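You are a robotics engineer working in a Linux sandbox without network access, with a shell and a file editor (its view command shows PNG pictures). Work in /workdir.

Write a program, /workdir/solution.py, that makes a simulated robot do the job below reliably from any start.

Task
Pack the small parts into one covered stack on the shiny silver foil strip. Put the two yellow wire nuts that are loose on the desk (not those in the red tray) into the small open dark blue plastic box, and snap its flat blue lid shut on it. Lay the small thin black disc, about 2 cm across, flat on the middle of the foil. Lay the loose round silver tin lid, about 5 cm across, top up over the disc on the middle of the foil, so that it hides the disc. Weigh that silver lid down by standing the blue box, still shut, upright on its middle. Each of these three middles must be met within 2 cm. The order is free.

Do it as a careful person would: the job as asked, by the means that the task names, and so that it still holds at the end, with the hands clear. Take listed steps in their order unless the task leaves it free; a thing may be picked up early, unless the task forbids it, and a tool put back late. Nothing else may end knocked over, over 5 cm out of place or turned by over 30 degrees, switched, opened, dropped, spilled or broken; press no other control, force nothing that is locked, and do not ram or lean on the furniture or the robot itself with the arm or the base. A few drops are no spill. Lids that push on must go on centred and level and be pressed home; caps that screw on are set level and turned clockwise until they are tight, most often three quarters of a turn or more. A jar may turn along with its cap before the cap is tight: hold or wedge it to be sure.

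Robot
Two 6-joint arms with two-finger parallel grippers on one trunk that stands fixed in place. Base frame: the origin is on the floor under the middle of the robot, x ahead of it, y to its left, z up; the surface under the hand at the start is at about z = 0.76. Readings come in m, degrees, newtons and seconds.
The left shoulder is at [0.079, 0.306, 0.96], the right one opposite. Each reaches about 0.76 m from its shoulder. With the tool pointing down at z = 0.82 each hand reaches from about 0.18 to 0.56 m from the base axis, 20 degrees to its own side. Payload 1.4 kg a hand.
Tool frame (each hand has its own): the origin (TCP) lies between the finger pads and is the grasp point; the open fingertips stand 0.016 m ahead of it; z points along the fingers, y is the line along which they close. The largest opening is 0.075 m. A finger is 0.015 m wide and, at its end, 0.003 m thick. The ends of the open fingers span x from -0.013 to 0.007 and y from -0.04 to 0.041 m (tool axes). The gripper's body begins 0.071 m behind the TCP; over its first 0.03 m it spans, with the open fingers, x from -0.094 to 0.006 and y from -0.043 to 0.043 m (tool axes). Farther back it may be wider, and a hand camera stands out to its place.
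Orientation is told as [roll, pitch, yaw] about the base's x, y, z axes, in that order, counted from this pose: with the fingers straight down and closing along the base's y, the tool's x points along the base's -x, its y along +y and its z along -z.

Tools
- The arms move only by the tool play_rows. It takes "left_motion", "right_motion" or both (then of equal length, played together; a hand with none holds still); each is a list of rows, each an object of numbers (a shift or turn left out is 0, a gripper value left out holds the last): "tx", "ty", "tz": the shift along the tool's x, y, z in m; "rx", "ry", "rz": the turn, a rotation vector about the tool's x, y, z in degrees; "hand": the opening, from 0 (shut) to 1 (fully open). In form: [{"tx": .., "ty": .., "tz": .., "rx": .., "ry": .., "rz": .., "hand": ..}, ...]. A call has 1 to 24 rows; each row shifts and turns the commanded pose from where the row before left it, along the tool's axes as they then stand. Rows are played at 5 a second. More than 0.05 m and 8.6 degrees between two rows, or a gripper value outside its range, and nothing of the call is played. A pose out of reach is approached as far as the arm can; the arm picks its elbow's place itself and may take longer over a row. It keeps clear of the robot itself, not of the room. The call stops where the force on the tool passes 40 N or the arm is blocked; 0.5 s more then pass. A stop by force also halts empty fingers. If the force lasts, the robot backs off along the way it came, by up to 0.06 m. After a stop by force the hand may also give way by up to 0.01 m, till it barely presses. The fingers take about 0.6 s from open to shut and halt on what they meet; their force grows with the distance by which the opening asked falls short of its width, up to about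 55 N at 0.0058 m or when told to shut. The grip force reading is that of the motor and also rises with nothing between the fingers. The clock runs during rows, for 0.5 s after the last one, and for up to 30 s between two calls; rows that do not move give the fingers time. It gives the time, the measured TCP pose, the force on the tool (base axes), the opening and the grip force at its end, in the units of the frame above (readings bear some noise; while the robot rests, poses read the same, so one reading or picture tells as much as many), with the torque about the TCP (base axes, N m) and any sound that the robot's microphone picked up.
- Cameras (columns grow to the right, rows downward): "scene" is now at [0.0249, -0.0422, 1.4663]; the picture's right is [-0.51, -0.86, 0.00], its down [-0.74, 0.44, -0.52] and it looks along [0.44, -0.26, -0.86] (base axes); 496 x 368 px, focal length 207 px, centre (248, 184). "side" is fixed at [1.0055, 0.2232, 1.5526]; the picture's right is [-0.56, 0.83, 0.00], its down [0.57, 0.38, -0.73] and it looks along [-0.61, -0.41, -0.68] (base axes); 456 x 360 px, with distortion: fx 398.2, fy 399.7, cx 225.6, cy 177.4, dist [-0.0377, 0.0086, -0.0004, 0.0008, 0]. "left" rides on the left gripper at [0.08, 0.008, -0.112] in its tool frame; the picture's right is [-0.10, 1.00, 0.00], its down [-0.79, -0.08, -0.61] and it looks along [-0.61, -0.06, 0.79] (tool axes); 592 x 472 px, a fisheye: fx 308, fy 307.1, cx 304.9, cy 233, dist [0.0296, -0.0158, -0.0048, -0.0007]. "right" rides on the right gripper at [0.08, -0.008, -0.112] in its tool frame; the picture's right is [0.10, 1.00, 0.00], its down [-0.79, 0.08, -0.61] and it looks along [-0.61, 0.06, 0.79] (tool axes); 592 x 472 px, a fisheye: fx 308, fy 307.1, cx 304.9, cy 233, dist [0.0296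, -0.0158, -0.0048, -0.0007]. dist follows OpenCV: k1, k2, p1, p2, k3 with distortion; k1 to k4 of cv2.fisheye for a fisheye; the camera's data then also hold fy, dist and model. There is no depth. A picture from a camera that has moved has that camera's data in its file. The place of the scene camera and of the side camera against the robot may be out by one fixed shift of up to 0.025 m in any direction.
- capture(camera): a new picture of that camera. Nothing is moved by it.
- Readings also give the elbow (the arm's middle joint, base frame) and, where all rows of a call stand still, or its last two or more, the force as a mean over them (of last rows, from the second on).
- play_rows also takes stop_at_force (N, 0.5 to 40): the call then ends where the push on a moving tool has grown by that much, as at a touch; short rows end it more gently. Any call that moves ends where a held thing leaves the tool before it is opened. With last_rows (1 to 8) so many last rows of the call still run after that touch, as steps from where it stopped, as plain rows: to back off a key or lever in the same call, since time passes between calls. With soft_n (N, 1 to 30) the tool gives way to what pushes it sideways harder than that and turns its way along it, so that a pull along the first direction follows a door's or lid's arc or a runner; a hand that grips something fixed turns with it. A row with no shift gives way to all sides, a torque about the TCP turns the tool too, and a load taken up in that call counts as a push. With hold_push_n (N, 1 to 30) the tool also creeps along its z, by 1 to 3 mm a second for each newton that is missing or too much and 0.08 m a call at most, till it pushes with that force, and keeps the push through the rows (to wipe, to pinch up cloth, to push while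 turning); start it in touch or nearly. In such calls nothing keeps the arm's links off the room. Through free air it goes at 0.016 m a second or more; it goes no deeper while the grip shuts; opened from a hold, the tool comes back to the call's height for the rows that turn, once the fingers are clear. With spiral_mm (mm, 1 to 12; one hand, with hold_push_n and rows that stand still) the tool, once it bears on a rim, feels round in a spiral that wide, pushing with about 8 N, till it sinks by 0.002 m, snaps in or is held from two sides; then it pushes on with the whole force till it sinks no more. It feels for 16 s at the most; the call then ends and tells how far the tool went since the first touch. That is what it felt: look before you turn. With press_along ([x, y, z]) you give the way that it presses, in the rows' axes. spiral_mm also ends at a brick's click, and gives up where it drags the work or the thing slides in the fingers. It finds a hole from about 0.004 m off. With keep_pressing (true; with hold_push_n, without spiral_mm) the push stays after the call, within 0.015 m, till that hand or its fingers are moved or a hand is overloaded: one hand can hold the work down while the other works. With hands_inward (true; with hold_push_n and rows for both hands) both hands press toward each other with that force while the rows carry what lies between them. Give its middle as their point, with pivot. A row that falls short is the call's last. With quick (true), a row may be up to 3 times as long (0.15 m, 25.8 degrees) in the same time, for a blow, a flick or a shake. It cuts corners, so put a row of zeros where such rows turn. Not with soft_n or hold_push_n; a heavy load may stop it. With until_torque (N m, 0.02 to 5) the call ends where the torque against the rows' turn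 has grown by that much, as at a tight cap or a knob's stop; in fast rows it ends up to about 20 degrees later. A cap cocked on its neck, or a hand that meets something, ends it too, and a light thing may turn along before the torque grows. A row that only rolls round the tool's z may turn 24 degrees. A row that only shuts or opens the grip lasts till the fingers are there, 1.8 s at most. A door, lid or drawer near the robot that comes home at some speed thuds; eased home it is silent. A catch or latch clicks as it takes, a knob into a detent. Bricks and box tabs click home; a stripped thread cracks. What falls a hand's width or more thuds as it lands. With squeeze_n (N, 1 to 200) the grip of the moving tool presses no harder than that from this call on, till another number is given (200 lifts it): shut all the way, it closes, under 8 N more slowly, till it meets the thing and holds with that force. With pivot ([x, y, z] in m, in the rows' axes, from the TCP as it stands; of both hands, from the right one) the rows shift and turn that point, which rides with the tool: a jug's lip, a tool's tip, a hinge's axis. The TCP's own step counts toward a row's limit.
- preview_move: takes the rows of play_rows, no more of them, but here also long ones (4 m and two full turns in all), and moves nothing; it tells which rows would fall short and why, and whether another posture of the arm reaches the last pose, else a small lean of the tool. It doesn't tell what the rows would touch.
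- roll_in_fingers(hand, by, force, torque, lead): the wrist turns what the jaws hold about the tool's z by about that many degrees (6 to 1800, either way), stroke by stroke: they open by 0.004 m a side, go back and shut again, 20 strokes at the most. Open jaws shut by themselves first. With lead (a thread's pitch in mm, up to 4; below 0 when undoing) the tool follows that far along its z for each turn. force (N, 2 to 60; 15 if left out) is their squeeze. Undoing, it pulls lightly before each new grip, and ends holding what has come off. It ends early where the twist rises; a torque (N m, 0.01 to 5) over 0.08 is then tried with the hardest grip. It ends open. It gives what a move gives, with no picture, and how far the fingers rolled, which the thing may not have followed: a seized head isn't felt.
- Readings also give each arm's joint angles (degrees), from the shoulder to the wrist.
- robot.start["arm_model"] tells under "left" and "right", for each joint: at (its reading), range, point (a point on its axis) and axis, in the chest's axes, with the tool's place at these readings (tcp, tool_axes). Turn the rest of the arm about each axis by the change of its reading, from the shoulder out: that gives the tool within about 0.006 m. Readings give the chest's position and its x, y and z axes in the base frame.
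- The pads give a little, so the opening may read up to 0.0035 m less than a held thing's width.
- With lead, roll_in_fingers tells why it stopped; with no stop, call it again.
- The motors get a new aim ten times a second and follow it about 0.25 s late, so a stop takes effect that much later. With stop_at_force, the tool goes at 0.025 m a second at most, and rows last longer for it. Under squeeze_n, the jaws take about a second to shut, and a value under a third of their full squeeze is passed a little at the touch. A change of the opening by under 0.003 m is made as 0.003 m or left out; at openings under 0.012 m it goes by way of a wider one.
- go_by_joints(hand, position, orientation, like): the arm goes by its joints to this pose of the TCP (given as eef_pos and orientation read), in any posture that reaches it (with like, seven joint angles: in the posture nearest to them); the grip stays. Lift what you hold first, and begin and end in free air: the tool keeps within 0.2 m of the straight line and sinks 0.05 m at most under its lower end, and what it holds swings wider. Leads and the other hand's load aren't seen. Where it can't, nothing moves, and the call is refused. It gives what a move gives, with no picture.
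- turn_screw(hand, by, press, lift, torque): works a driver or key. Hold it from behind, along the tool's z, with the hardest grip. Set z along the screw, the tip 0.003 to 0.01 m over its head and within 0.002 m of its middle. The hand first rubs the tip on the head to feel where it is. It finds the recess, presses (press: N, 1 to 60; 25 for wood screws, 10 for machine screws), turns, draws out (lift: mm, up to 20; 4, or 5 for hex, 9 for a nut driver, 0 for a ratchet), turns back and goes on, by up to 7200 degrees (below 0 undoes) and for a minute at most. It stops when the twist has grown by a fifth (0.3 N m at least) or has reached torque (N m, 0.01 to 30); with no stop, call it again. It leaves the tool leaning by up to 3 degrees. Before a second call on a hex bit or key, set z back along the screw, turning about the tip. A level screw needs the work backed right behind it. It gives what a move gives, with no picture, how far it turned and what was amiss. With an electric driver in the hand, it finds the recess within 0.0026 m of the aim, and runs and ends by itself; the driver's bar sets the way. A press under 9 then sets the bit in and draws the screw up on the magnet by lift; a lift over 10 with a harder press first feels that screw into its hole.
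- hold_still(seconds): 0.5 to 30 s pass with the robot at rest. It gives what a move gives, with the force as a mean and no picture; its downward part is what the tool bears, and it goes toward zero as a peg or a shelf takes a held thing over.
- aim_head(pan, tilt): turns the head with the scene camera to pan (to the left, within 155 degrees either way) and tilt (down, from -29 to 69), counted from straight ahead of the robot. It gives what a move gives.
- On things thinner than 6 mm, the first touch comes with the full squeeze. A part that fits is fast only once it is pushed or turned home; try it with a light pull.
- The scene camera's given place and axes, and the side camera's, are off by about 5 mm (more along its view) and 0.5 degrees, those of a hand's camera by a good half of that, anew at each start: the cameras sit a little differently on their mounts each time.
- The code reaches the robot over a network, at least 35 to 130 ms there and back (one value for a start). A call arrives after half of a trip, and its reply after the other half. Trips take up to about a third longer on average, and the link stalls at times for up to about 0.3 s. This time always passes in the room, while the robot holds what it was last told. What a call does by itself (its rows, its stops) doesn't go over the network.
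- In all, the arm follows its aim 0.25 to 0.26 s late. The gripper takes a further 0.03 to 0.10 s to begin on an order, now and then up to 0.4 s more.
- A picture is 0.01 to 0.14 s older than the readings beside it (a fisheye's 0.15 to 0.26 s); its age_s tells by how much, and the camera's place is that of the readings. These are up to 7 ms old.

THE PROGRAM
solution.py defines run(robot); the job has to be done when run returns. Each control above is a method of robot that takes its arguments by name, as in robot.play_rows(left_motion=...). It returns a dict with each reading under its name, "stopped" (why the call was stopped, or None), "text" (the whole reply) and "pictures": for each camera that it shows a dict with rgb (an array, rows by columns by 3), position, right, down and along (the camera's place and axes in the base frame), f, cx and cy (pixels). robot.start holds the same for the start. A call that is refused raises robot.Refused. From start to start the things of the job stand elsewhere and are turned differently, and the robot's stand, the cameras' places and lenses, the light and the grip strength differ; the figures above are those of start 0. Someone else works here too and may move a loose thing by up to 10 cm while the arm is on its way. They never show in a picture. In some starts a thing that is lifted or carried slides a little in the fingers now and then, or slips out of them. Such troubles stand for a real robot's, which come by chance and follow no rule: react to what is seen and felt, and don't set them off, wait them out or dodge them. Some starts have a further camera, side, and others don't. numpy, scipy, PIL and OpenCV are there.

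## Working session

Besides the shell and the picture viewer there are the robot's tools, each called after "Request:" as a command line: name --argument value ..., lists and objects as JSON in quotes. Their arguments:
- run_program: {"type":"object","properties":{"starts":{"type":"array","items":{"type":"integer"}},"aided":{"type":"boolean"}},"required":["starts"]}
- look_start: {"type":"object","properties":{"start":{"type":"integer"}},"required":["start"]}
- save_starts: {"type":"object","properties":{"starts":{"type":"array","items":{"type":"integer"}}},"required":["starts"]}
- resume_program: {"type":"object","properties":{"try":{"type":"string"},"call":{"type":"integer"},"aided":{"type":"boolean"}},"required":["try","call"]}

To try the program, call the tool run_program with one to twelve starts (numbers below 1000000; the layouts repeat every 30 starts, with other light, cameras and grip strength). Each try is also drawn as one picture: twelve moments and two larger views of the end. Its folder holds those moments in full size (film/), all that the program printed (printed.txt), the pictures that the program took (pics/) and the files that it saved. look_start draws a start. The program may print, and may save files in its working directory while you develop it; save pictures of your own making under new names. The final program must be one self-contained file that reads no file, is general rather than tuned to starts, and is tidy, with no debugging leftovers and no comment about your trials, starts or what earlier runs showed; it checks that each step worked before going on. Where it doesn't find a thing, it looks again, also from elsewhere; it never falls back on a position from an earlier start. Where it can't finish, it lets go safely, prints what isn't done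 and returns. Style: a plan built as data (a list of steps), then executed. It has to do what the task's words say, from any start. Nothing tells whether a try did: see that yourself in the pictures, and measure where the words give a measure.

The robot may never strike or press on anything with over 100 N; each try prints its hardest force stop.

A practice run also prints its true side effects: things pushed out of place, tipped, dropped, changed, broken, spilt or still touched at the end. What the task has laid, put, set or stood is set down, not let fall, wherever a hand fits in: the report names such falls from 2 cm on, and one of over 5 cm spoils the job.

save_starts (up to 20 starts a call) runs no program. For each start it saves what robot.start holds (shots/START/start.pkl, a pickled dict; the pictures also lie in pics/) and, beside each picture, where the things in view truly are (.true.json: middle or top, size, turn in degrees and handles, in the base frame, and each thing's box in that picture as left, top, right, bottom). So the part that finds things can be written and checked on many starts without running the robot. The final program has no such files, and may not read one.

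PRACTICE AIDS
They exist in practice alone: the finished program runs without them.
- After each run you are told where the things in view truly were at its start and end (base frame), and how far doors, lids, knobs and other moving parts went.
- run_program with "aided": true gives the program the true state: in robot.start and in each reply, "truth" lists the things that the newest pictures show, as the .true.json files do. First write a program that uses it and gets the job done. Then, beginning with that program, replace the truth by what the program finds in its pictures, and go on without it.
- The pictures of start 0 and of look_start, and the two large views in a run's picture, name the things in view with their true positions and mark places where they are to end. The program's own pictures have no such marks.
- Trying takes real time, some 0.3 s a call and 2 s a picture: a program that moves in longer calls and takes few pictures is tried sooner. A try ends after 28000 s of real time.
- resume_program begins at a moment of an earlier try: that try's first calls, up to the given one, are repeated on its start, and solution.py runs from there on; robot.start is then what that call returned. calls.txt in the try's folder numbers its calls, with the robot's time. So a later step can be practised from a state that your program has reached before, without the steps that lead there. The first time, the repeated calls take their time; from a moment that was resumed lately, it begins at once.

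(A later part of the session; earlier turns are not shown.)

```bash
cd /workdir; cat src/80_work.py; cat dev/cycle.py
```

```text
# ---------------------------------------------------------------- looking and handling

# The right hand's aims for a look over the desk, with the angles in degrees; the left hand mirrors
# them. The first three share one orientation, which the calibration starts from.
SURVEY = [(0.27, -0.12, 0.90, 0, 0), (0.34, -0.15, 0.95, 0, 0), (0.28, -0.20, 0.95, 0, 0),
          (0.235, -0.04, 0.93, 0, 0), (0.37, 0.02, 0.92, 35, 12), (0.31, -0.02, 0.89, 90, 0),
          (0.33, -0.12, 0.89, -50, 0), (0.46, -0.10, 0.92, 10, 28), (0.29, -0.18, 0.88, 0, -20),
          (0.33, -0.30, 0.90, 80, 0), (0.30, -0.36, 0.93, -20, 0)]
PARKED = (0.27, -0.40, 0.96, 0, 0)


def mirrored(arm, entry):
    return np.array(entry) * [1, -arm.sign, 1, -arm.sign * DEG, DEG]


class Worker:
    """Moves one arm at a time through the scene; the other one waits at its side."""

    def __init__(self, robot, things):
        self.robot, self.scene = robot, Scene(things)
        self.arms = [Arm(robot, side) for side in ("right", "left")]
        self.calibration = Calibration(self.arms)
        self.views = {}                # each arm's latest
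        self.busy = None

    # -- moving

    def passage(self, arm):
        """A function that brings an aim off the plate and as low as the hand may pass. A load is
        carried low, unless something stands in an unknown place."""
        relief, hold = self.scene.relief(), self.scene.hold
        load = [hold.solid()] if hold else []
        hanging = np.concatenate([finger_points(arm.width, 0.01)] + load)
        points = np.concatenate([hand_points(arm.width)] + load)
        least = DESK if hold and not self.scene.missing() else HOVER

        def lowest(aim):
            aim = off_plate(aim, hanging)
            placed = apply(tool_pose(aim), points)
            return raised(aim, max(relief.depth(placed, 0.014) + CLEARANCE, least - placed[:, 2].min()))
        return lowest

    def travel(self, arm, goal):
        """Rise, go across, and stop as low over the goal as is safe."""
        self.engage(arm)
        way = lowest_way(arm, goal, self.passage(arm))
        if way[0][2] > arm.aim[2] + 0.002:
            arm.move(raised(arm.aim, 0.002), way[0], pace=0.012)
        arm.move(*way[1:], pace=0.025)

    def engage(self, arm):
        if self.busy not in (None, arm):
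            self.travel(self.busy, mirrored(self.busy, PARKED))
        self.busy = arm

    def open_to(self, arm, opening):
        if abs(arm.width - opening) > 0.003:
            arm.grip(opening)

    # -- looking

    def picture(self, arm):
        arm.rest()
        self.views[arm] = View(arm, self.robot.capture(camera=arm.side)["pictures"][arm.side])
        return self.views[arm]

    def look(self, arm):
        view = self.picture(arm)
        self.calibration.add(view)
        if self.scene.hold:
            self.scene.update_hold(view)
        self.scene.update(view)
        return view

    def begin(self):
        """Calibrate both arms on the desk's grain, and find the things and the clutter."""
        for arm in self.arms:
            arm.move(mirrored(arm, PARKED))
        for arm in self.arms:
            views = []
            for entry in SURVEY:
                arm.move(mirrored(arm, entry))
                views.append(self.picture(arm))
            arm.move(mirrored(arm, PARKED))
            self.calibration.begin_arm(views)
        self.calibration.join_arms()
        self.calibration.anchor_to_plate()
        for arm in self.arms:
            arm.aim = arm.present_aim()
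        self.take_stock(self.calibration.views)

    def take_stock(self, views):
        for thing in self.scene.things:
            if not thing.known:
                self.scene.search(thing, views)
        self.scene.map_clutter(views)
        for view in views:
            view.forget_colours()

    def survey_again(self):
        if self.scene.hold:
            self.put_away()
        views = []
        for arm in self.arms:
            self.open_to(arm, MAX_OPENING)
            for entry in SURVEY:
                self.travel(arm, mirrored(arm, entry))
                views.append(self.look(arm))
        self.take_stock(views)

    def vantage(self, arm, thing, near, tried=(), steep=0.0):
        """The stance, like `near` but unlike those tried, from which the thing shows best.
        `steep` is the worth of having the camera straight above it."""
        lowest, options = self.passage(arm), []
        for swing, ahead, lean in itertools.product(np.radians([0, 30, -30, 60, -60, 90, -90]),
                                                    (0, 0.03, 0.055, 0.08, 0.11), {near[4], 0.0, 24 * DEG}):
            aim = lowest(np.r_[thing.place + ahead * heading(near[3] + swing), DESK, near[3] + swing, lean])
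            eye = (tool_pose(aim) @ arm.mount)[:2, 3]
            cost = (abs(swing) / (30 * DEG) + abs(lean - near[4]) / (12 * DEG) + ahead / 0.1 + (aim[2] - DESK) / 0.05
                    + steep * np.linalg.norm(eye - thing.place) / 0.03 + arm.reluctance(aim)
                    + sum(4 * max(0, 1 - abs(aim[3] - other[3]) / (55 * DEG)) for other in tried))
            options.append(Stance(aim, arm.width, cost))
        best = Stance(None, arm.width, np.inf)
        for option in sorted(options, key=lambda option: option.cost):
            if option.cost < best.cost and arm.ease(option.aim) > 2 * DEG:
                share = self.scene.in_sight(self.views[arm].foreseen(option.aim), thing)
                option.cost += 15 * max(0, 0.95 - share) + 3 * (arm.ease(raised(option.aim, 0.05)) < 0)
                best = min(best, option, key=lambda stance: stance.cost)
        return best

    def look_at(self, arm, thing, near, steep=0.0):
        """Get a close picture of the thing, trying other sides if need be."""
        tried = []
        while thing.known and len(tried) < 3:
            aim = self.vantage(arm, thing, near, tried, steep).aim
            if aim is None:
                break
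            tried.append(aim)
            self.travel(arm, aim)
            view = self.look(arm)
            if thing.seen_in is view:
                return view
        thing.known = False
        raise Setback(f"the {thing.name} is not where it was")

    def arm_for(self, place):
        """The arm to look at this place with: the one that is loaded, or else the nearer one."""
        if self.scene.hold:
            return self.busy
        return min(self.arms, key=lambda arm: np.linalg.norm(place - arm.points[0, :2]) - 0.06 * (arm is self.busy))

    def search_around(self, thing):
        """Look for the thing from several sides of where it was last."""
        arm, views = self.arm_for(thing.place), []
        if not self.scene.hold:
            self.open_to(arm, MAX_OPENING)
        middle = np.r_[max(thing.place[0], 0.22), thing.place[1]]
        for swing, ahead in ((0, 0.03), (55, 0.02), (-55, 0.02), (0, 0.09), (0, -0.04)):
            yaw = arm.bearing(middle) / 2 + swing * DEG
            aims = (np.r_[middle + ahead * heading(yaw) - back * heading(arm.bearing(middle)), DESK + 0.11, yaw, lean]
                    for back, lean in itertools.product((0, 0.05, 0.1), np.radians([0, 15, 30])))
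            aim = next((aim for aim in aims if arm.ease(aim) > 4 * DEG), None)
            if aim is not None:
                self.travel(arm, aim)
                views.append(self.look(arm))
            if len(views) > 2 and self.scene.search(thing, views):
                break
        return thing.known

    def locate(self, thing):
        thing.searches += 1
        if thing.pose is None or not self.search_around(thing):
            self.survey_again()
            self.scene.suppose_hidden(thing)

    # -- handling

    def plan(self, thing, placing):
        """The arm and the grasp that serve best for both taking and placing, or None."""
        here, there = self.scene.relief(*self.scene.pile(thing)), self.scene.relief(thing, *placing.touches())
        options = []
        for arm in self.arms:
            for stances in grasps(thing):
                for grasp in ranked(arm, stances, here)[:1]:
                    hold = Hold(arm, thing, np.linalg.inv(tool_pose(grasp.aim)) @ thing.pose, grasp.span)
                    for release in ranked(arm, placing.stances(hold), there)[:1]:
                        options.append((grasp.cost + release.cost - 0.3 * (arm is self.busy), hold, grasp, release))
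        for _, hold, grasp, release in sorted(options, key=lambda option: option[0]):
            self.engage(hold.arm)
            self.open_to(hold.arm, grasp.opening)
            if hold.arm.may_reach(grasp.aim) and hold.arm.may_reach(release.aim):
                return hold, grasp
        return None

    def lower(self, arm, aim, pace=0.012):
        """Come down gently to the aim; a hand that stays well above it has met something."""
        steps = [raised(aim, height) for height in (0.008, 0.003) if aim[2] + height < arm.aim[2]]
        arm.move(*steps, aim, pace=pace)
        for _ in range(3):
            if -0.006 < arm.miss()[2] < -0.0013 or np.linalg.norm(arm.miss()[:2]) > 0.002:
                arm.move(aim, aim)
        if arm.miss()[2] < -0.005:
            arm.shunned.append(aim)
            raise Setback("the hand has met something on its way down")

    def withdraw(self, arm):
        if arm.astray:
            arm.shunned.append(arm.aim)
            arm.regain_command()
        clear = self.passage(arm)(arm.aim)
        if clear[2] > arm.aim[2] + 0.005:
            arm.move(raised(arm.aim, 0.003), clear, pace=0.012)

    def pick(self, hold, grasp):
        arm, thing = hold.arm, hold.thing
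        planned = thing.pose
        self.look_at(arm, thing, grasp.aim)
        if apart(thing.pose, planned) > 0.005:
            raise Setback(f"the {thing.name} has moved")
        aim = np.r_[thing.place, grasp.aim[2:]]
        aim[3] += wrap(yaw_of(thing.pose) - yaw_of(planned), np.pi)
        arm.shunned.append(aim)        # should the thing come to lie here again, another grasp is better
        self.travel(arm, aim)
        self.lower(arm, aim)
        arm.grip(0, squeeze_n=thing.shape.squeeze)
        if abs(arm.width - hold.span) > 0.006:
            arm.grip(grasp.opening)
            thing.known = False
            raise Setback(f"the fingers missed the {thing.name}")
        askew = wrap(yaw_of(thing.pose) - arm.present_aim()[3], np.pi / 2)     # the fingers have turned it square
        hold.pose = np.linalg.inv(arm.tool()) @ thing.pose @ standing(0, 0, -askew, 0)
        hold.pose[1, 3] = 0
        self.scene.hold = hold

    def best_release(self, placing):
        hold = self.scene.hold
        for release in ranked(hold.arm, placing.stances(hold), self.scene.relief(*placing.touches()))[:8]:
            if hold.arm.may_reach(release.aim):
                return release
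        raise Setback(f"the {hold.thing.name} cannot be brought to its place")

    def let_go(self, opening):
        hold, arm = self.scene.hold, self.scene.hold.arm
        self.check_grip()
        pose = arm.tool() @ hold.pose
        arm.grip(opening)
        self.scene.hold = None
        thing = hold.thing
        thing.pose = standing(*pose[:2, 3], yaw_of(pose), self.scene.support(thing, thing.shape, pose))

    def set_down(self, release):
        arm = self.scene.hold.arm
        try:
            self.lower(arm, raised(release.aim, -0.001), pace=0.005)
        except Setback:
            if np.linalg.norm(arm.miss()) > 0.012:     # or else it is a load that has slid and lands early
                raise
        self.let_go(release.opening)
        self.withdraw(arm)

    def check_grip(self):
        if self.scene.hold.lost():
            raise Setback(f"the {self.scene.hold.thing.name} has slipped out")

    def carry(self, thing, placing):
        """Take the thing, unless it is in the hand already, and place it; False if no arm can do both."""
        if not self.scene.hold:
            choice = self.plan(thing, placing)
            if not choice:
                return False
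            self.pick(*choice)
        self.scene.hold.placings += 1
        placing.place(self, self.scene.hold)
        return True

    def free_spot(self, thing, near):
        """The bare place on the desk nearest to `near` with room for this thing and the hand."""
        relief = self.scene.relief(thing)
        room = ring(*[thing.shape.length + 0.03] * 2, thing.shape.length / 2 + 0.015, DESK)
        room = np.concatenate([room * [part, part, 1] for part in (0.2, 0.6, 1)])
        for spot in sorted(self.calibration.proven_desk(), key=lambda spot: np.linalg.norm(spot - near)):
            if relief.depth(room + [*spot, 0], 0.014) < 0.001:
                return spot
        raise Setback(f"there is no free place for the {thing.name}")

    def put_away(self):
        """Set down what the hand holds on a free place nearby."""
        hold = self.scene.hold
        OnDesk(self.free_spot(hold.thing, hold.arm.aim[:2])).place(self, hold)

    def recover(self):
        """Bring the hand back into free air, and take note of a lost load."""
        hold = self.scene.hold
        if self.busy:
            self.withdraw(self.busy)
        if hold and hold.lost():
            hold.thing.pose = standing(*(hold.arm.tool() @ hold.pose)[:2, 3])
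            hold.thing.known, self.scene.hold = False, None

    def put_straight_down(self):
        """Lower what the hand holds onto whatever lies below it."""
        hold, aim = self.scene.hold, self.scene.hold.arm.aim
        gap = -self.scene.relief().depth(apply(tool_pose(aim), hold.solid()), 0.002)
        self.set_down(Stance(raised(aim, -gap), hold.span + 0.008))

    def stand_down(self, unload):
        """Let go of any load in this way, and take the hands clear."""
        if self.scene.hold:
            unload(self)
        self.engage(None)


# ======== harness: repeated tin placings
_CAP=1000;_VAR=[0]
_print=lambda *a:None
_pick=Worker.pick
def _pk(w,hold,grasp):
    on=any(t.shape is FOIL for t in w.scene.pile(hold.thing))
    _pick(w,hold,grasp)
    if on:
        _note('LIFT',_VAR[0],hold.thing.name)
        if _VAR[0]: hold.arm.move(raised(hold.arm.aim,0.022),pace=0.0012)
Worker.pick=_pk
_tg=OnTop.target
def _run(robot):
    things = {name: Thing(name, shapes) for name, shapes in THINGS.items()}
    worker = Worker(robot, list(things.values()));worker.begin()
    disc,tin,foil=things['black disc'],things['tin lid'],things['foil']
    a=Step(disc,OnTop(worker.scene,foil),[]);b=Step(tin,Over(worker.scene,disc),[a])
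    def off(w):
        if not w.scene.hold and not tin.known: w.locate(tin)
        w.carry(tin,OnDesk(w.free_spot(tin,MIDDLE)));disc.known=True
        w.look_at(w.busy,disc,np.r_[disc.place,DESK,w.busy.bearing(disc.place)/2,0])
    for cycle in range(16):
        if len(_LOG)>850 or disc.searches>1 or foil.searches>1 or tin.searches>1: break
        _VAR[0]=1-cycle%2;_note('VAR',_VAR[0]*0.001)
        for arm in worker.arms: arm.shunned.clear()
        for _ in range(3):
            if not a.done(): succeeds(worker,attempt,a,[tin])
        succeeds(worker,attempt,b,[])
        for _ in range(3):
            if worker.scene.hold or tin.pose is None or foil.spans(tin.pose): succeeds(worker,off)
    succeeds(worker,Worker.stand_down,Worker.put_away)
```

```bash
cd /workdir; cat mk.sh; cat src/00_head.py src/10_geom.py src/20_arm.py
```

```text
#!/bin/bash
# usage: mk.sh [tail files]
cd /workdir; cat src/*.py > build/lib.py; cat build/lib.py "$@" > solution.py; python3 -m py_compile solution.py && wc -l solution.py
"""Pack two wire nuts into the blue box and stack disc, tin lid and box on the foil."""
import copy
import itertools
import re
from dataclasses import dataclass

import cv2
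import numpy as np
from scipy.spatial.transform import Rotation

DESK = 0.76
DEG = np.pi / 180


class Setback(Exception):
    """An attempt went wrong in a way that another attempt may mend."""


# ---------------------------------------------------------------- geometry

FINGERS_DOWN = np.diag([-1.0, 1.0, -1.0])
TIP = np.array([-0.003, 0.0, 0.016])      # between the fingertips, in the tool's frame


def turn(vector):
    return cv2.Rodrigues(np.asarray(vector, float))[0]


def turn_vector(matrix):
    return Rotation.from_matrix(matrix).as_rotvec()


def frame(axes, origin):
    result = np.eye(4)
    result[:3, :3], result[:3, 3] = axes, origin
    return result


def frame_from_columns(columns, origin):
    u, _, vt = np.linalg.svd(np.array(columns, float).T)
    return frame(u @ vt, origin)


def apply(pose, points):
    return points @ pose[:3, :3].T + pose[:3, 3]


def difference(pose, other):
    """The shift and the turn, both in base axes, that lead from other to pose."""
    return np.r_[pose[:3, 3] - other[:3, 3], turn_vector(pose[:3, :3] @ other[:3, :3].T)]


def wrap(angle, period=2 * np.pi):
    return (angle + period / 2) % period - period / 2


def heading(yaw):
    return np.array([np.cos(yaw), np.sin(yaw)])


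def tool_pose(aim):
    """An aim is (x, y, z, yaw, lean): where the fingertips are, how the hand is turned
    about the vertical, and how far the fingers lean forward about their closing line."""
    axes = turn([0, 0, aim[3]]) @ turn([0, -aim[4], 0]) @ FINGERS_DOWN
    return frame(axes, np.asarray(aim[:3]) - axes @ TIP)


def raised(aim, height):
    return aim + [0, 0, height, 0, 0]


# The hand's shape in the tool's frame. A finger is a wedge; each section gives its z,
# its span along x and its thickness.
FINGER = [(0.016, -0.008, 0.0065, 0.003), (0.0, -0.023, 0.007, 0.008), (-0.024, -0.047, 0.007, 0.0125),
          (-0.044, -0.068, 0.007, 0.024), (-0.06, -0.085, 0.007, 0.028)]
PLATE_EDGE, PLATE_BOTTOM, PLATE_TOP = 0.164, 0.794, 0.858      # the plate that the arms stand on


def finger_sections(side, opening):
    return np.array([[(x, side * (opening / 2 + out), z) for x in (back, front) for out in (0, thick)]
                     for z, back, front, thick in FINGER])


def finger_points(opening, step):
    """Points on both fingers, `step` apart along them."""
    table = np.array(FINGER)[::-1]
    z = np.arange(TIP[2], table[0, 0], -step)
    back, front, thick = (np.interp(z, table[:, 0], column) for column in table.T[1:])
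    return np.concatenate([np.c_[back + part * (front - back), side * (opening / 2 + out * thick), z]
                           for side in (-1, 1) for out in (0, 1) for part in np.linspace(0, 1, 5)])


def off_plate(aim, points):
    """The aim, moved forward as far as these points of the tool need to pass the plate's edge."""
    return aim + [max(0, PLATE_EDGE + 0.018 - apply(tool_pose(aim), points)[:, 0].min()), 0, 0, 0, 0]


def hand_points(opening):
    """Points on the fingers and on the undersides of the gripper's body and its camera."""
    body = np.mgrid[-0.094:0.006:11j, -0.045:0.045:10j, -0.071:-0.071:1j]
    heel = np.mgrid[-0.094:-0.07:4j, -0.045:0.045:10j, -0.052:-0.052:1j]
    camera = np.mgrid[0.01:0.1:10j, -0.03:0.03:7j, -0.088:-0.088:1j]
    return np.concatenate([finger_points(opening, 0.004)] + [part.reshape(3, -1).T for part in (body, heel, camera)])


# ---------------------------------------------------------------- arms

JOINTS = [0, 1, 3, 4, 5, 6]
MAX_OPENING = 0.075
SHOULDER_ROOM = 0.085                                         # kept between the camera and the arm's own base
JOINT_STIFFNESS = np.array([80, 80, 80, 10, 10, 10.0])        # N m per radian
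JOINT_PLAY = np.array([-0.17, -0.03, 0, -0.02, -0.06, -0.04]) * DEG
JOINT_SAG = np.array([0, 0.9, 0.3, 6.3, 10, 0]) * DEG         # per metre of the hand's lever
HAND_CENTRE = np.array([-0.04, 0, -0.1])
USUAL_ERRORS = np.r_[np.zeros(10), -0.8 * DEG, np.zeros(7)]
JOINT_TRAIL = np.array([0.2, 0.6, 0.28, 0.2, 0.24, 0.28]) * DEG   # by which friction holds it back


class Arm:
    """One arm, steered in true coordinates.

    `errors` holds what the calibration has found: six joint offsets, then the shift and
    turn of the arm's base, then those of the camera on its mount.
    """

    def __init__(self, robot, side):
        start = robot.start
        model = start["arm_model"][side]
        chest = np.array(start["chest position"])
        self.robot, self.side, self.reply = robot, side, start
        self.sign = 1 if side == "left" else -1
        self.zero = np.radians(model["at"])[JOINTS]
        self.range = np.radians(model["range"])[JOINTS]
        self.points = np.array(model["point"])[JOINTS] + chest
        self.axes = np.array(model["axis"])[JOINTS]
        self.axes /= np.linalg.norm(self.axes, axis=1, keepdims=True)
        self.zero_pose = frame_from_columns(model["tool_axes"], model["tcp"] + chest)
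        self.mount = np.linalg.inv(self.zero_pose) @ camera_pose(start["pictures"][side])
        self.expected_errors = USUAL_ERRORS.copy()
        self.errors = USUAL_ERRORS.copy()
        self.angles = self.zero.copy()
        self.command = self.zero_pose.copy()
        self.aim = self.present_aim()
        self.drag = np.zeros(6)        # from -1 to 1: which way friction holds each joint back
        self.drift = np.zeros(6)       # what each joint has lately lagged beyond that
        self.astray = False            # a stop has left the commanded pose unknown
        self.shunned = []              # aims that have been tried before and did not serve
        self.greys = []                # the hand's colour in each of its camera's pictures

    # -- kinematics

    def forward(self, angles):
        """The tool's pose at these joint angles, and its Jacobian."""
        pose, axes, points = np.eye(4), [], []
        for axis, point, change in zip(self.axes, self.points, angles - self.zero):
            axes.append(pose[:3, :3] @ axis)
            points.append(apply(pose, point))
            spin = turn(axis * change)
            pose = pose @ frame(spin, point - spin @ point)
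        pose = pose @ self.zero_pose
        return pose, np.c_[np.cross(axes, pose[:3, 3] - np.array(points)), axes].T

    def inverse(self, pose, angles):
        """The joint angles near `angles` that give this pose, or None."""
        for _ in range(25):
            reached, jacobian = self.forward(angles)
            error = difference(pose, reached)
            if np.abs(error).max() < 1e-5:
                return angles
            step = np.linalg.solve(jacobian.T @ jacobian + 1e-5 * np.eye(6), jacobian.T @ error)
            angles = angles + step * min(1, 0.5 / np.abs(step).max())
        return None

    def unread(self, angles, lag):
        """By how much the joints truly stand beyond their readings."""
        pose, jacobian = self.forward(angles)
        lever = jacobian[2] + np.cross(jacobian[3:].T, pose[:3, :3] @ HAND_CENTRE)[:, 2]
        return self.errors[:6] + JOINT_PLAY * np.clip(lag / (0.2 * DEG), -1, 1) - JOINT_SAG * lever

    def true_base(self):
        tilt = turn(self.errors[9:12])
        return frame(tilt, self.points[0] - tilt @ self.points[0] + self.errors[6:9])

    def true_mount(self):
        return self.mount @ frame(turn(self.errors[15:]), self.errors[12:15])

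    def true_tool(self, angles, lag):
        return self.true_base() @ self.forward(angles + self.unread(angles, lag))[0]

    def angles_for(self, aim, lag=0.0):
        """The joint readings at which the hand truly stands at this aim, or None."""
        bearing = self.bearing(aim)
        near = np.array([-self.sign * bearing, 0.5, 1.5, 1.0, 1.57, self.sign * (aim[3] - bearing)])
        angles = self.inverse(np.linalg.inv(self.true_base()) @ tool_pose(aim), near)
        return None if angles is None else angles - self.unread(angles - self.errors[:6], lag)

    def bearing(self, place):
        return np.arctan2(place[1] - self.points[0, 1], place[0] - self.points[0, 0])

    def ease(self, aim):
        """How far, in radians, the joints stay from their limits at this aim."""
        angles = self.angles_for(aim)
        camera = (tool_pose(aim) @ self.mount)[:2, 3]
        if angles is None or np.linalg.norm(camera - self.points[0, :2]) < SHOULDER_ROOM:
            return -1.0
        return min((angles - self.range[:, 0]).min(), (self.range[:, 1] - angles).min(),
                   angles[2] - 30 * DEG)

    def reluctance(self, aim):
        """A cost that grows each time an aim like this one has failed."""
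        return 1.5 * sum(np.linalg.norm((aim - other)[:2]) < 0.01 and np.abs(aim - other)[3:].max() < 20 * DEG
                         for other in self.shunned)

    # -- readings

    def reading(self, name):
        return self.reply[f"{self.side}_{name}"]

    @property
    def width(self):
        return self.reading("gripper_width")

    def read_pose(self):
        axes = Rotation.from_euler("xyz", self.reading("orientation"), degrees=True).as_matrix()
        return frame(axes @ FINGERS_DOWN, self.reading("eef_pos"))

    def lag(self):
        commanded = self.inverse(self.command, self.angles)
        return np.zeros(6) if commanded is None else commanded - self.angles

    def tool(self):
        return self.true_tool(self.angles, self.lag())

    def present_aim(self):
        pose = self.tool()
        tip = apply(pose, TIP)
        yaw = np.arctan2(-pose[0, 1], pose[1, 1])
        yaw = self.bearing(tip) + wrap(yaw - self.bearing(tip))
        return np.r_[tip, yaw, np.arctan2(pose[:2, 2] @ heading(yaw), -pose[2, 2])]

    def note(self, reply):
        self.reply = reply
        guess = np.radians(self.reading("joint angles"))[JOINTS]
        angles = self.inverse(self.read_pose(), guess)
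        self.angles = guess if angles is None else angles

    # -- moves

    def rows_through(self, poses):
        rows = []
        for before, after in zip([self.command] + poses, poses):
            step = np.linalg.inv(before) @ after
            values = np.r_[step[:3, 3], turn_vector(step[:3, :3]) / DEG]
            rows.append(dict(zip(("tx", "ty", "tz", "rx", "ry", "rz"), map(float, values))))
        return rows

    def play(self, poses):
        for first in range(0, len(poses), 24):
            part = poses[first:first + 24]
            self.note(self.robot.play_rows(**{self.side + "_motion": self.rows_through(part)}))
            self.command = part[-1]
            if self.reply["stopped"] or "out of reach" in self.reply["text"]:
                self.astray = True
                raise Setback(f"the {self.side} arm was stopped: {self.reply['stopped'] or 'out of reach'}")

    def guarded(self, pose, margin=0.002):
        """The pose, moved forward so far that the robot's own guard lets the fingers pass the plate."""
        fingers = apply(pose, finger_points(self.width, 0.004))
        nearest = fingers[fingers[:, 2] > PLATE_BOTTOM - 0.002, 0].min(initial=1)
        return frame(np.eye(3), [max(0, PLATE_EDGE + margin - nearest), 0, 0]) @ pose

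    def move(self, *aims, pace=0.03):
        """Go through these aims in straight lines, leading each joint by what it trails."""
        path = []
        for start, end in zip((self.aim,) + aims, aims):
            change = np.asarray(end) - start
            count = int(max(np.linalg.norm(change[:3]) / pace, np.linalg.norm(change[3:]) / (6 * DEG))) + 1
            path += [start + change * (i + 1) / count for i in range(count)]
        angles, lag, poses = self.angles, self.lag(), []
        for aim in path:
            wanted = self.angles_for(aim, lag)
            if wanted is None:
                raise Setback(f"the {self.side} arm cannot follow the way")
            way = wanted - angles
            self.drag += (np.sign(way) - self.drag) * np.tanh(np.abs(way) / (0.15 * DEG))
            lag = self.drift + JOINT_TRAIL * self.drag
            angles = self.angles_for(aim, lag)
            poses.append(self.guarded(self.forward(angles + lag)[0]))
        self.aim = np.array(aims[-1], float)
        self.play(poses)
        self.drift += 0.3 * np.clip(self.lag() - lag, -0.4 * DEG, 0.4 * DEG)

    def miss(self):
        """From the fingertips to where they were last sent."""
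        return (self.aim - self.present_aim())[:3]

    def push_down(self, force):
        """Press straight down with this force, by winding up the soft joints."""
        wound = self.angles - self.forward(self.angles)[1][2] * force / JOINT_STIFFNESS
        before = self.angles + self.lag()
        self.play([self.forward(before + (wound - before) * part)[0] for part in (0.25, 0.5, 0.75, 1)])

    def may_reach(self, aim):
        """Ask the robot whether it would come down to this aim without meeting itself."""
        above = off_plate(raised(aim, 0.05), finger_points(self.width, 0.01))
        way = [self.angles_for(step) for step in np.linspace(above, aim, 5)]
        if any(angles is None for angles in way):
            return False
        rows = self.rows_through([self.forward(angles)[0] for angles in way])
        text = self.robot.preview_move(**{self.side + "_motion": rows})["text"]
        return not re.search(r"fall short: row (1, )?[2-5]", text)

    def regain_command(self):
        """After a stop the commanded pose is unknown: rise a little and set it anew."""
        self.command = self.read_pose()
        poses = [self.guarded(frame(np.eye(3), [0, 0, height]) @ self.command, 0.005 + height / 3)
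                 for height in (0.01, 0.025, 0.04)]
        self.note(self.robot.play_rows(**{self.side + "_motion": self.rows_through(poses)}))
        self.command = self.read_pose()
        self.note(self.robot.go_by_joints(hand=self.side, position=self.reading("eef_pos"),
                                          orientation=self.reading("orientation"),
                                          like=self.reading("joint angles")))
        self.aim, self.astray = self.present_aim(), False

    def rest(self, seconds=0.5):
        self.note(self.robot.hold_still(seconds=seconds))

    def grip(self, opening, **options):
        row = {"hand": float(np.clip(opening / MAX_OPENING, 0, 1))}
        self.note(self.robot.play_rows(**{self.side + "_motion": [row]}, **options))


def camera_pose(picture):
    return frame_from_columns([picture[k] for k in ("right", "down", "along")], picture["position"])
```

```bash
cd /workdir; cat src/85_place.py src/90_job.py
```

```text
# ---------------------------------------------------------------- ways of placing

class OnDesk:
    """Set a thing down on a bare spot."""

    def __init__(self, spot):
        self.spot = spot

    def touches(self):
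        return []

    def stances(self, hold):
        return releases(hold, np.r_[self.spot, DESK], YAWS)

    def place(self, worker, hold):
        release = worker.best_release(self)
        worker.travel(hold.arm, release.aim)
        worker.set_down(release)


class OnTop:
    """Set a thing down on the middle of another one."""
    TOLERANCE = 0.01
    LIMIT = 0.017                             # only beyond this is a pile taken apart again

    def __init__(self, scene, base):
        self.scene, self.base = scene, base

    def touches(self):
        return self.scene.pile(self.base)

    def level(self):
        return self.base.top

    def ground(self):
        return min(self.scene.pile(self.base), key=lambda thing: thing.top)

    def target(self):
        return np.r_[self.base.place, max(self.level(), OVER_FOIL)]

    def stances(self, hold):
        return releases(hold, self.target(), YAWS + wrap(yaw_of(self.ground().pose), YAWS[1] - YAWS[0]))

    def approach(self, worker, hold):
        """Take a fresh look at the base, and bring the load over it."""
        worker.look_at(hold.arm, self.base, worker.best_release(self).aim)
        release = worker.best_release(self)
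        worker.travel(hold.arm, release.aim if release.entry is None else release.entry)
        worker.check_grip()
        return release

    def place(self, worker, hold):
        release = self.approach(worker, hold)
        worker.set_down(release)
        worker.look_at(hold.arm, hold.thing, release.aim)

    def locate(self, worker, thing):
        worker.locate(thing)

    def done(self, thing):
        if thing not in self.scene.exposed() or not self.base.known:
            return False
        covered = any(other.top > thing.top for other in self.scene.pile(thing))
        return (apart(thing.pose, self.base.pose) < (self.LIMIT if covered else self.TOLERANCE)
                and abs(thing.pose[2, 3] - self.level()) < 0.004)


class Over(OnTop):
    """Set a hollow lid down so that it hides another thing, on the middle of what that lies on."""
    PLAY = 0.004                              # how far off the hidden thing's middle it may be aimed

    def level(self):
        return self.base.pose[2, 3]

    def target(self):
        offset = self.ground().place - self.base.place
        return super().target() + np.r_[offset, 0] * self.PLAY / max(np.linalg.norm(offset), self.PLAY)

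    def done(self, thing):
        return super().done(thing) and apart(thing.pose, self.ground().pose) < self.LIMIT


class SnapOn(OnTop):
    """Press a lid onto its box until it snaps."""

    def stances(self, hold):
        askew = yaw_of(tool_pose([0, 0, 0, 0, hold.level_lean()]) @ hold.pose)
        yaws = wrap(yaw_of(self.base.pose) - askew, np.pi) + np.array([-np.pi, 0, np.pi])
        return releases(hold, self.target(), yaws)

    def place(self, worker, hold):
        arm, box = hold.arm, self.base
        release = self.approach(worker, hold)
        self.seat(arm, release.aim)
        if not self.press(arm):
            raise Setback(f"the {hold.thing.name} did not snap shut")
        box.shape, box.shapes, hold.thing.cover = SHUT_BOX, (SHUT_BOX,), box
        worker.let_go(release.opening)
        worker.withdraw(arm)
        worker.look_at(arm, box, release.aim)

    def seat(self, arm, aim):
        """Lay the lid on the rim, again and again until it lies true."""
        for _ in range(6):
            arm.move(raised(aim, 0.005), raised(aim, 0.004), pace=0.012)
            arm.move(raised(aim, 0.001), aim)
            if np.linalg.norm(arm.miss()[:2]) < 0.0008:
                break
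            aim = raised(aim, max(0, -arm.miss()[2] - 0.002))      # a lid that has slid meets the rim early

    def press(self, arm):
        snapped = False
        for force in (8, 16, 24):
            arm.push_down(force)
            snapped = "snap" in str(arm.reply.get("heard"))
            if snapped:
                break
        arm.push_down(1)
        return snapped

    def done(self, thing):
        return thing.cover is self.base


class Inside(OnTop):
    """Lower a nut into the open box, as deep as the fingers go, and leave it at a free end."""
    ROOM = np.array([[0.056, 0.025],          # of the box's opening, less a margin that is wider
                     [0.056, 0.020]])         # where the fingers' wedge stands across it and could jam
    FLOOR = 0.004
    OPENING = 0.0122
    FALL = 0.016                              # the fingers go no deeper than leaves the nut this far to drop

    def contents(self):
        return [thing for thing in self.scene.things if thing.cover is self.base]

    def stances(self, hold):
        box, stances = self.base, []
        taken = np.mean([thing.pose[0, 3] for thing in self.contents()] or [0])
        for quarter, lean in itertools.product(range(-4, 5), LEANS):
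            tool, room = tool_pose([0, 0, 0, quarter * np.pi / 2, lean]), self.ROOM[quarter % 2]
            load = apply(tool, hold.solid())
            points = np.r_[apply(tool, finger_points(self.OPENING, 0.001)), load]
            enough = box.shape.height - self.FLOOR + load[:, 2].min() - self.FALL
            for depth in np.arange(enough, 0.003, -0.001):
                sunk = points[points[:, 2] < depth, :2]
                low, high = -room / 2 - sunk.min(0), room / 2 - sunk.max(0)
                if (low <= high).all():
                    along = max(np.clip([-0.016, 0.016], low[0], high[0]), key=lambda x: abs(x - taken))
                    places = np.array([[along, (low[1] + high[1]) / 2, box.shape.height - depth],
                                       [along, 0, box.shape.height]])
                    aim, entry = (np.r_[place, yaw_of(box.pose) + quarter * np.pi / 2, lean]
                                  for place in apply(box.pose, places))
                    cost = (enough - depth + max(0, 0.016 - abs(along - taken))) / 0.002
                    stances.append(Stance(aim, self.OPENING, cost, hold.span, entry))
                    break
        return stances

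    def place(self, worker, hold):
        arm, nut = hold.arm, hold.thing
        release = self.approach(worker, hold)
        worker.lower(arm, raised(release.entry, -0.001))
        worker.lower(arm, release.aim)
        worker.let_go(release.opening)
        nut.known = False
        arm.grip(0)                           # shut fingers cannot catch on the walls
        if arm.width > 0.004:
            arm.grip(release.opening)
        worker.withdraw(arm)
        if not self.find_inside(worker, arm, nut, release.aim):
            raise Setback(f"the {nut.name} does not show in the box")

    def find_inside(self, worker, arm, nut, near):
        """Look down into the box and count the nuts: one to each yellow patch, two to a large one."""
        box, cell = self.base, 0.0005
        view = worker.look_at(arm, box, near, steep=3.0)
        places = at_height(np.mgrid[-0.03:0.03:cell, -0.013:0.013:cell].transpose(1, 2, 0), 0.012)
        yellow = sample(view.masks["warm"], view.project(apply(box.pose, places)), cv2.INTER_NEAREST)
        areas = cv2.connectedComponentsWithStats(yellow)[2][1:, cv2.CC_STAT_AREA] * cell ** 2
        if (areas > 25e-6).sum() + (areas > 220e-6).sum() > len(self.contents()):
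            nut.known, nut.cover = True, box
            nut.pose = standing(*places[yellow > 0, :2].mean(0), 0, self.FLOOR)
        return nut.known

    def locate(self, worker, nut):
        """A nut that went missing near the box may have dropped into it."""
        box = self.base
        if nut.pose is not None and box.known and apart(nut.pose, box.pose) < 0.05:
            arm = worker.arm_for(box.place)
            yaw = arm.bearing(box.place) + wrap(yaw_of(box.pose) - arm.bearing(box.place), np.pi)
            if self.find_inside(worker, arm, nut, np.r_[box.pose[:3, 3], yaw, 0]):
                return
        worker.locate(nut)

    def done(self, thing):
        return thing.cover is self.base


# ---------------------------------------------------------------- the job

THINGS = {                                     # in the order in which they are sought
    "blue box": (OPEN_BOX,),
    "blue lid": (BOX_LID,),
    "tin lid": (TIN_LID,),
    "black disc": (DISC,),
    "first wire nut": (NUT, FALLEN_NUT),
    "second wire nut": (NUT, FALLEN_NUT),
    "foil": (FOIL,),
}

PLAN = [                                       # thing, way of placing it, where, what must be in place first
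    ("first wire nut", Inside, "blue box", []),
    ("second wire nut", Inside, "blue box", []),
    ("blue lid", SnapOn, "blue box", []),
    ("black disc", OnTop, "foil", []),
    ("tin lid", Over, "black disc", ["black disc"]),
    ("blue box", OnTop, "tin lid", ["blue lid", "tin lid"]),
]
ATTEMPTS = 10                                  # at each step
SEARCHES = 2                                   # for a thing, before it is given up
MIDDLE = np.array([0.33, 0.0])                 # both hands reach here


@dataclass(eq=False)
class Step:
    thing: Thing
    placing: OnTop
    needs: list
    attempts: int = 0

    def done(self):
        return self.placing.done(self.thing)

    def open(self):
        return not self.done() and self.attempts < ATTEMPTS and all(step.done() for step in self.needs)


def find_missing(worker, step):
    """Seek whatever is not where it was: the step's own things, and the others once."""
    needed = (step.placing.base, step.thing)
    for thing in worker.scene.missing():
        if not thing.known and thing.searches < (SEARCHES if thing in needed else 1):
            if thing is step.thing:
                step.placing.locate(worker, thing)
            else:
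                worker.locate(thing)
    for thing in needed:
        if not thing.known:
            if thing.searches >= SEARCHES:
                step.attempts = ATTEMPTS
            raise Setback(f"the {thing.name} was not found")


def attempt(worker, step, later):
    """Do the step, or what has to come before it: clear the way, or bring its thing within reach."""
    scene, thing, base = worker.scene, step.thing, step.placing.base
    find_missing(worker, step)
    if step.done():
        return
    if scene.hold and (scene.hold.thing is not thing or scene.hold.placings > 2):
        worker.put_away()
    blocking = [other for other in scene.exposed(thing, base) if other in later and other.top > base.top
                and (other in scene.pile(base) or other in scene.pile(thing) and other.top > thing.top)]
    if blocking and not scene.hold:
        moved = max(blocking, key=lambda other: other.top)
        worker.carry(moved, OnDesk(worker.free_spot(moved, MIDDLE)))
    elif not worker.carry(thing, step.placing):
        worker.carry(thing, OnDesk(worker.free_spot(thing, MIDDLE)))


def succeeds(worker, action, *arguments):
    """Run the action from a safe state, and tell whether it came to its end."""
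    try:
        worker.recover()
        action(worker, *arguments)
    except Exception as setback:               # whatever it is, no load may be left in the hand
        print("Setback:", setback)
        return False
    return True


def run(robot):
    things = {name: Thing(name, shapes) for name, shapes in THINGS.items()}
    worker = Worker(robot, list(things.values()))
    steps = []
    for name, way, base, needs in PLAN:
        steps.append(Step(things[name], way(worker.scene, things[base]), [s for s in steps if s.thing.name in needs]))
    if succeeds(worker, Worker.begin):
        while step := next((step for step in steps if step.open()), None):
            step.attempts += 1
            succeeds(worker, attempt, step, [other.thing for other in steps[steps.index(step) + 1:]])
    for unload in (Worker.put_away, Worker.put_away, Worker.put_straight_down, Worker.put_straight_down):
        if succeeds(worker, Worker.stand_down, unload):
            break
    for step in steps:
        if not step.done():
            print(f"Not done: the {step.thing.name} is not in its place")
```

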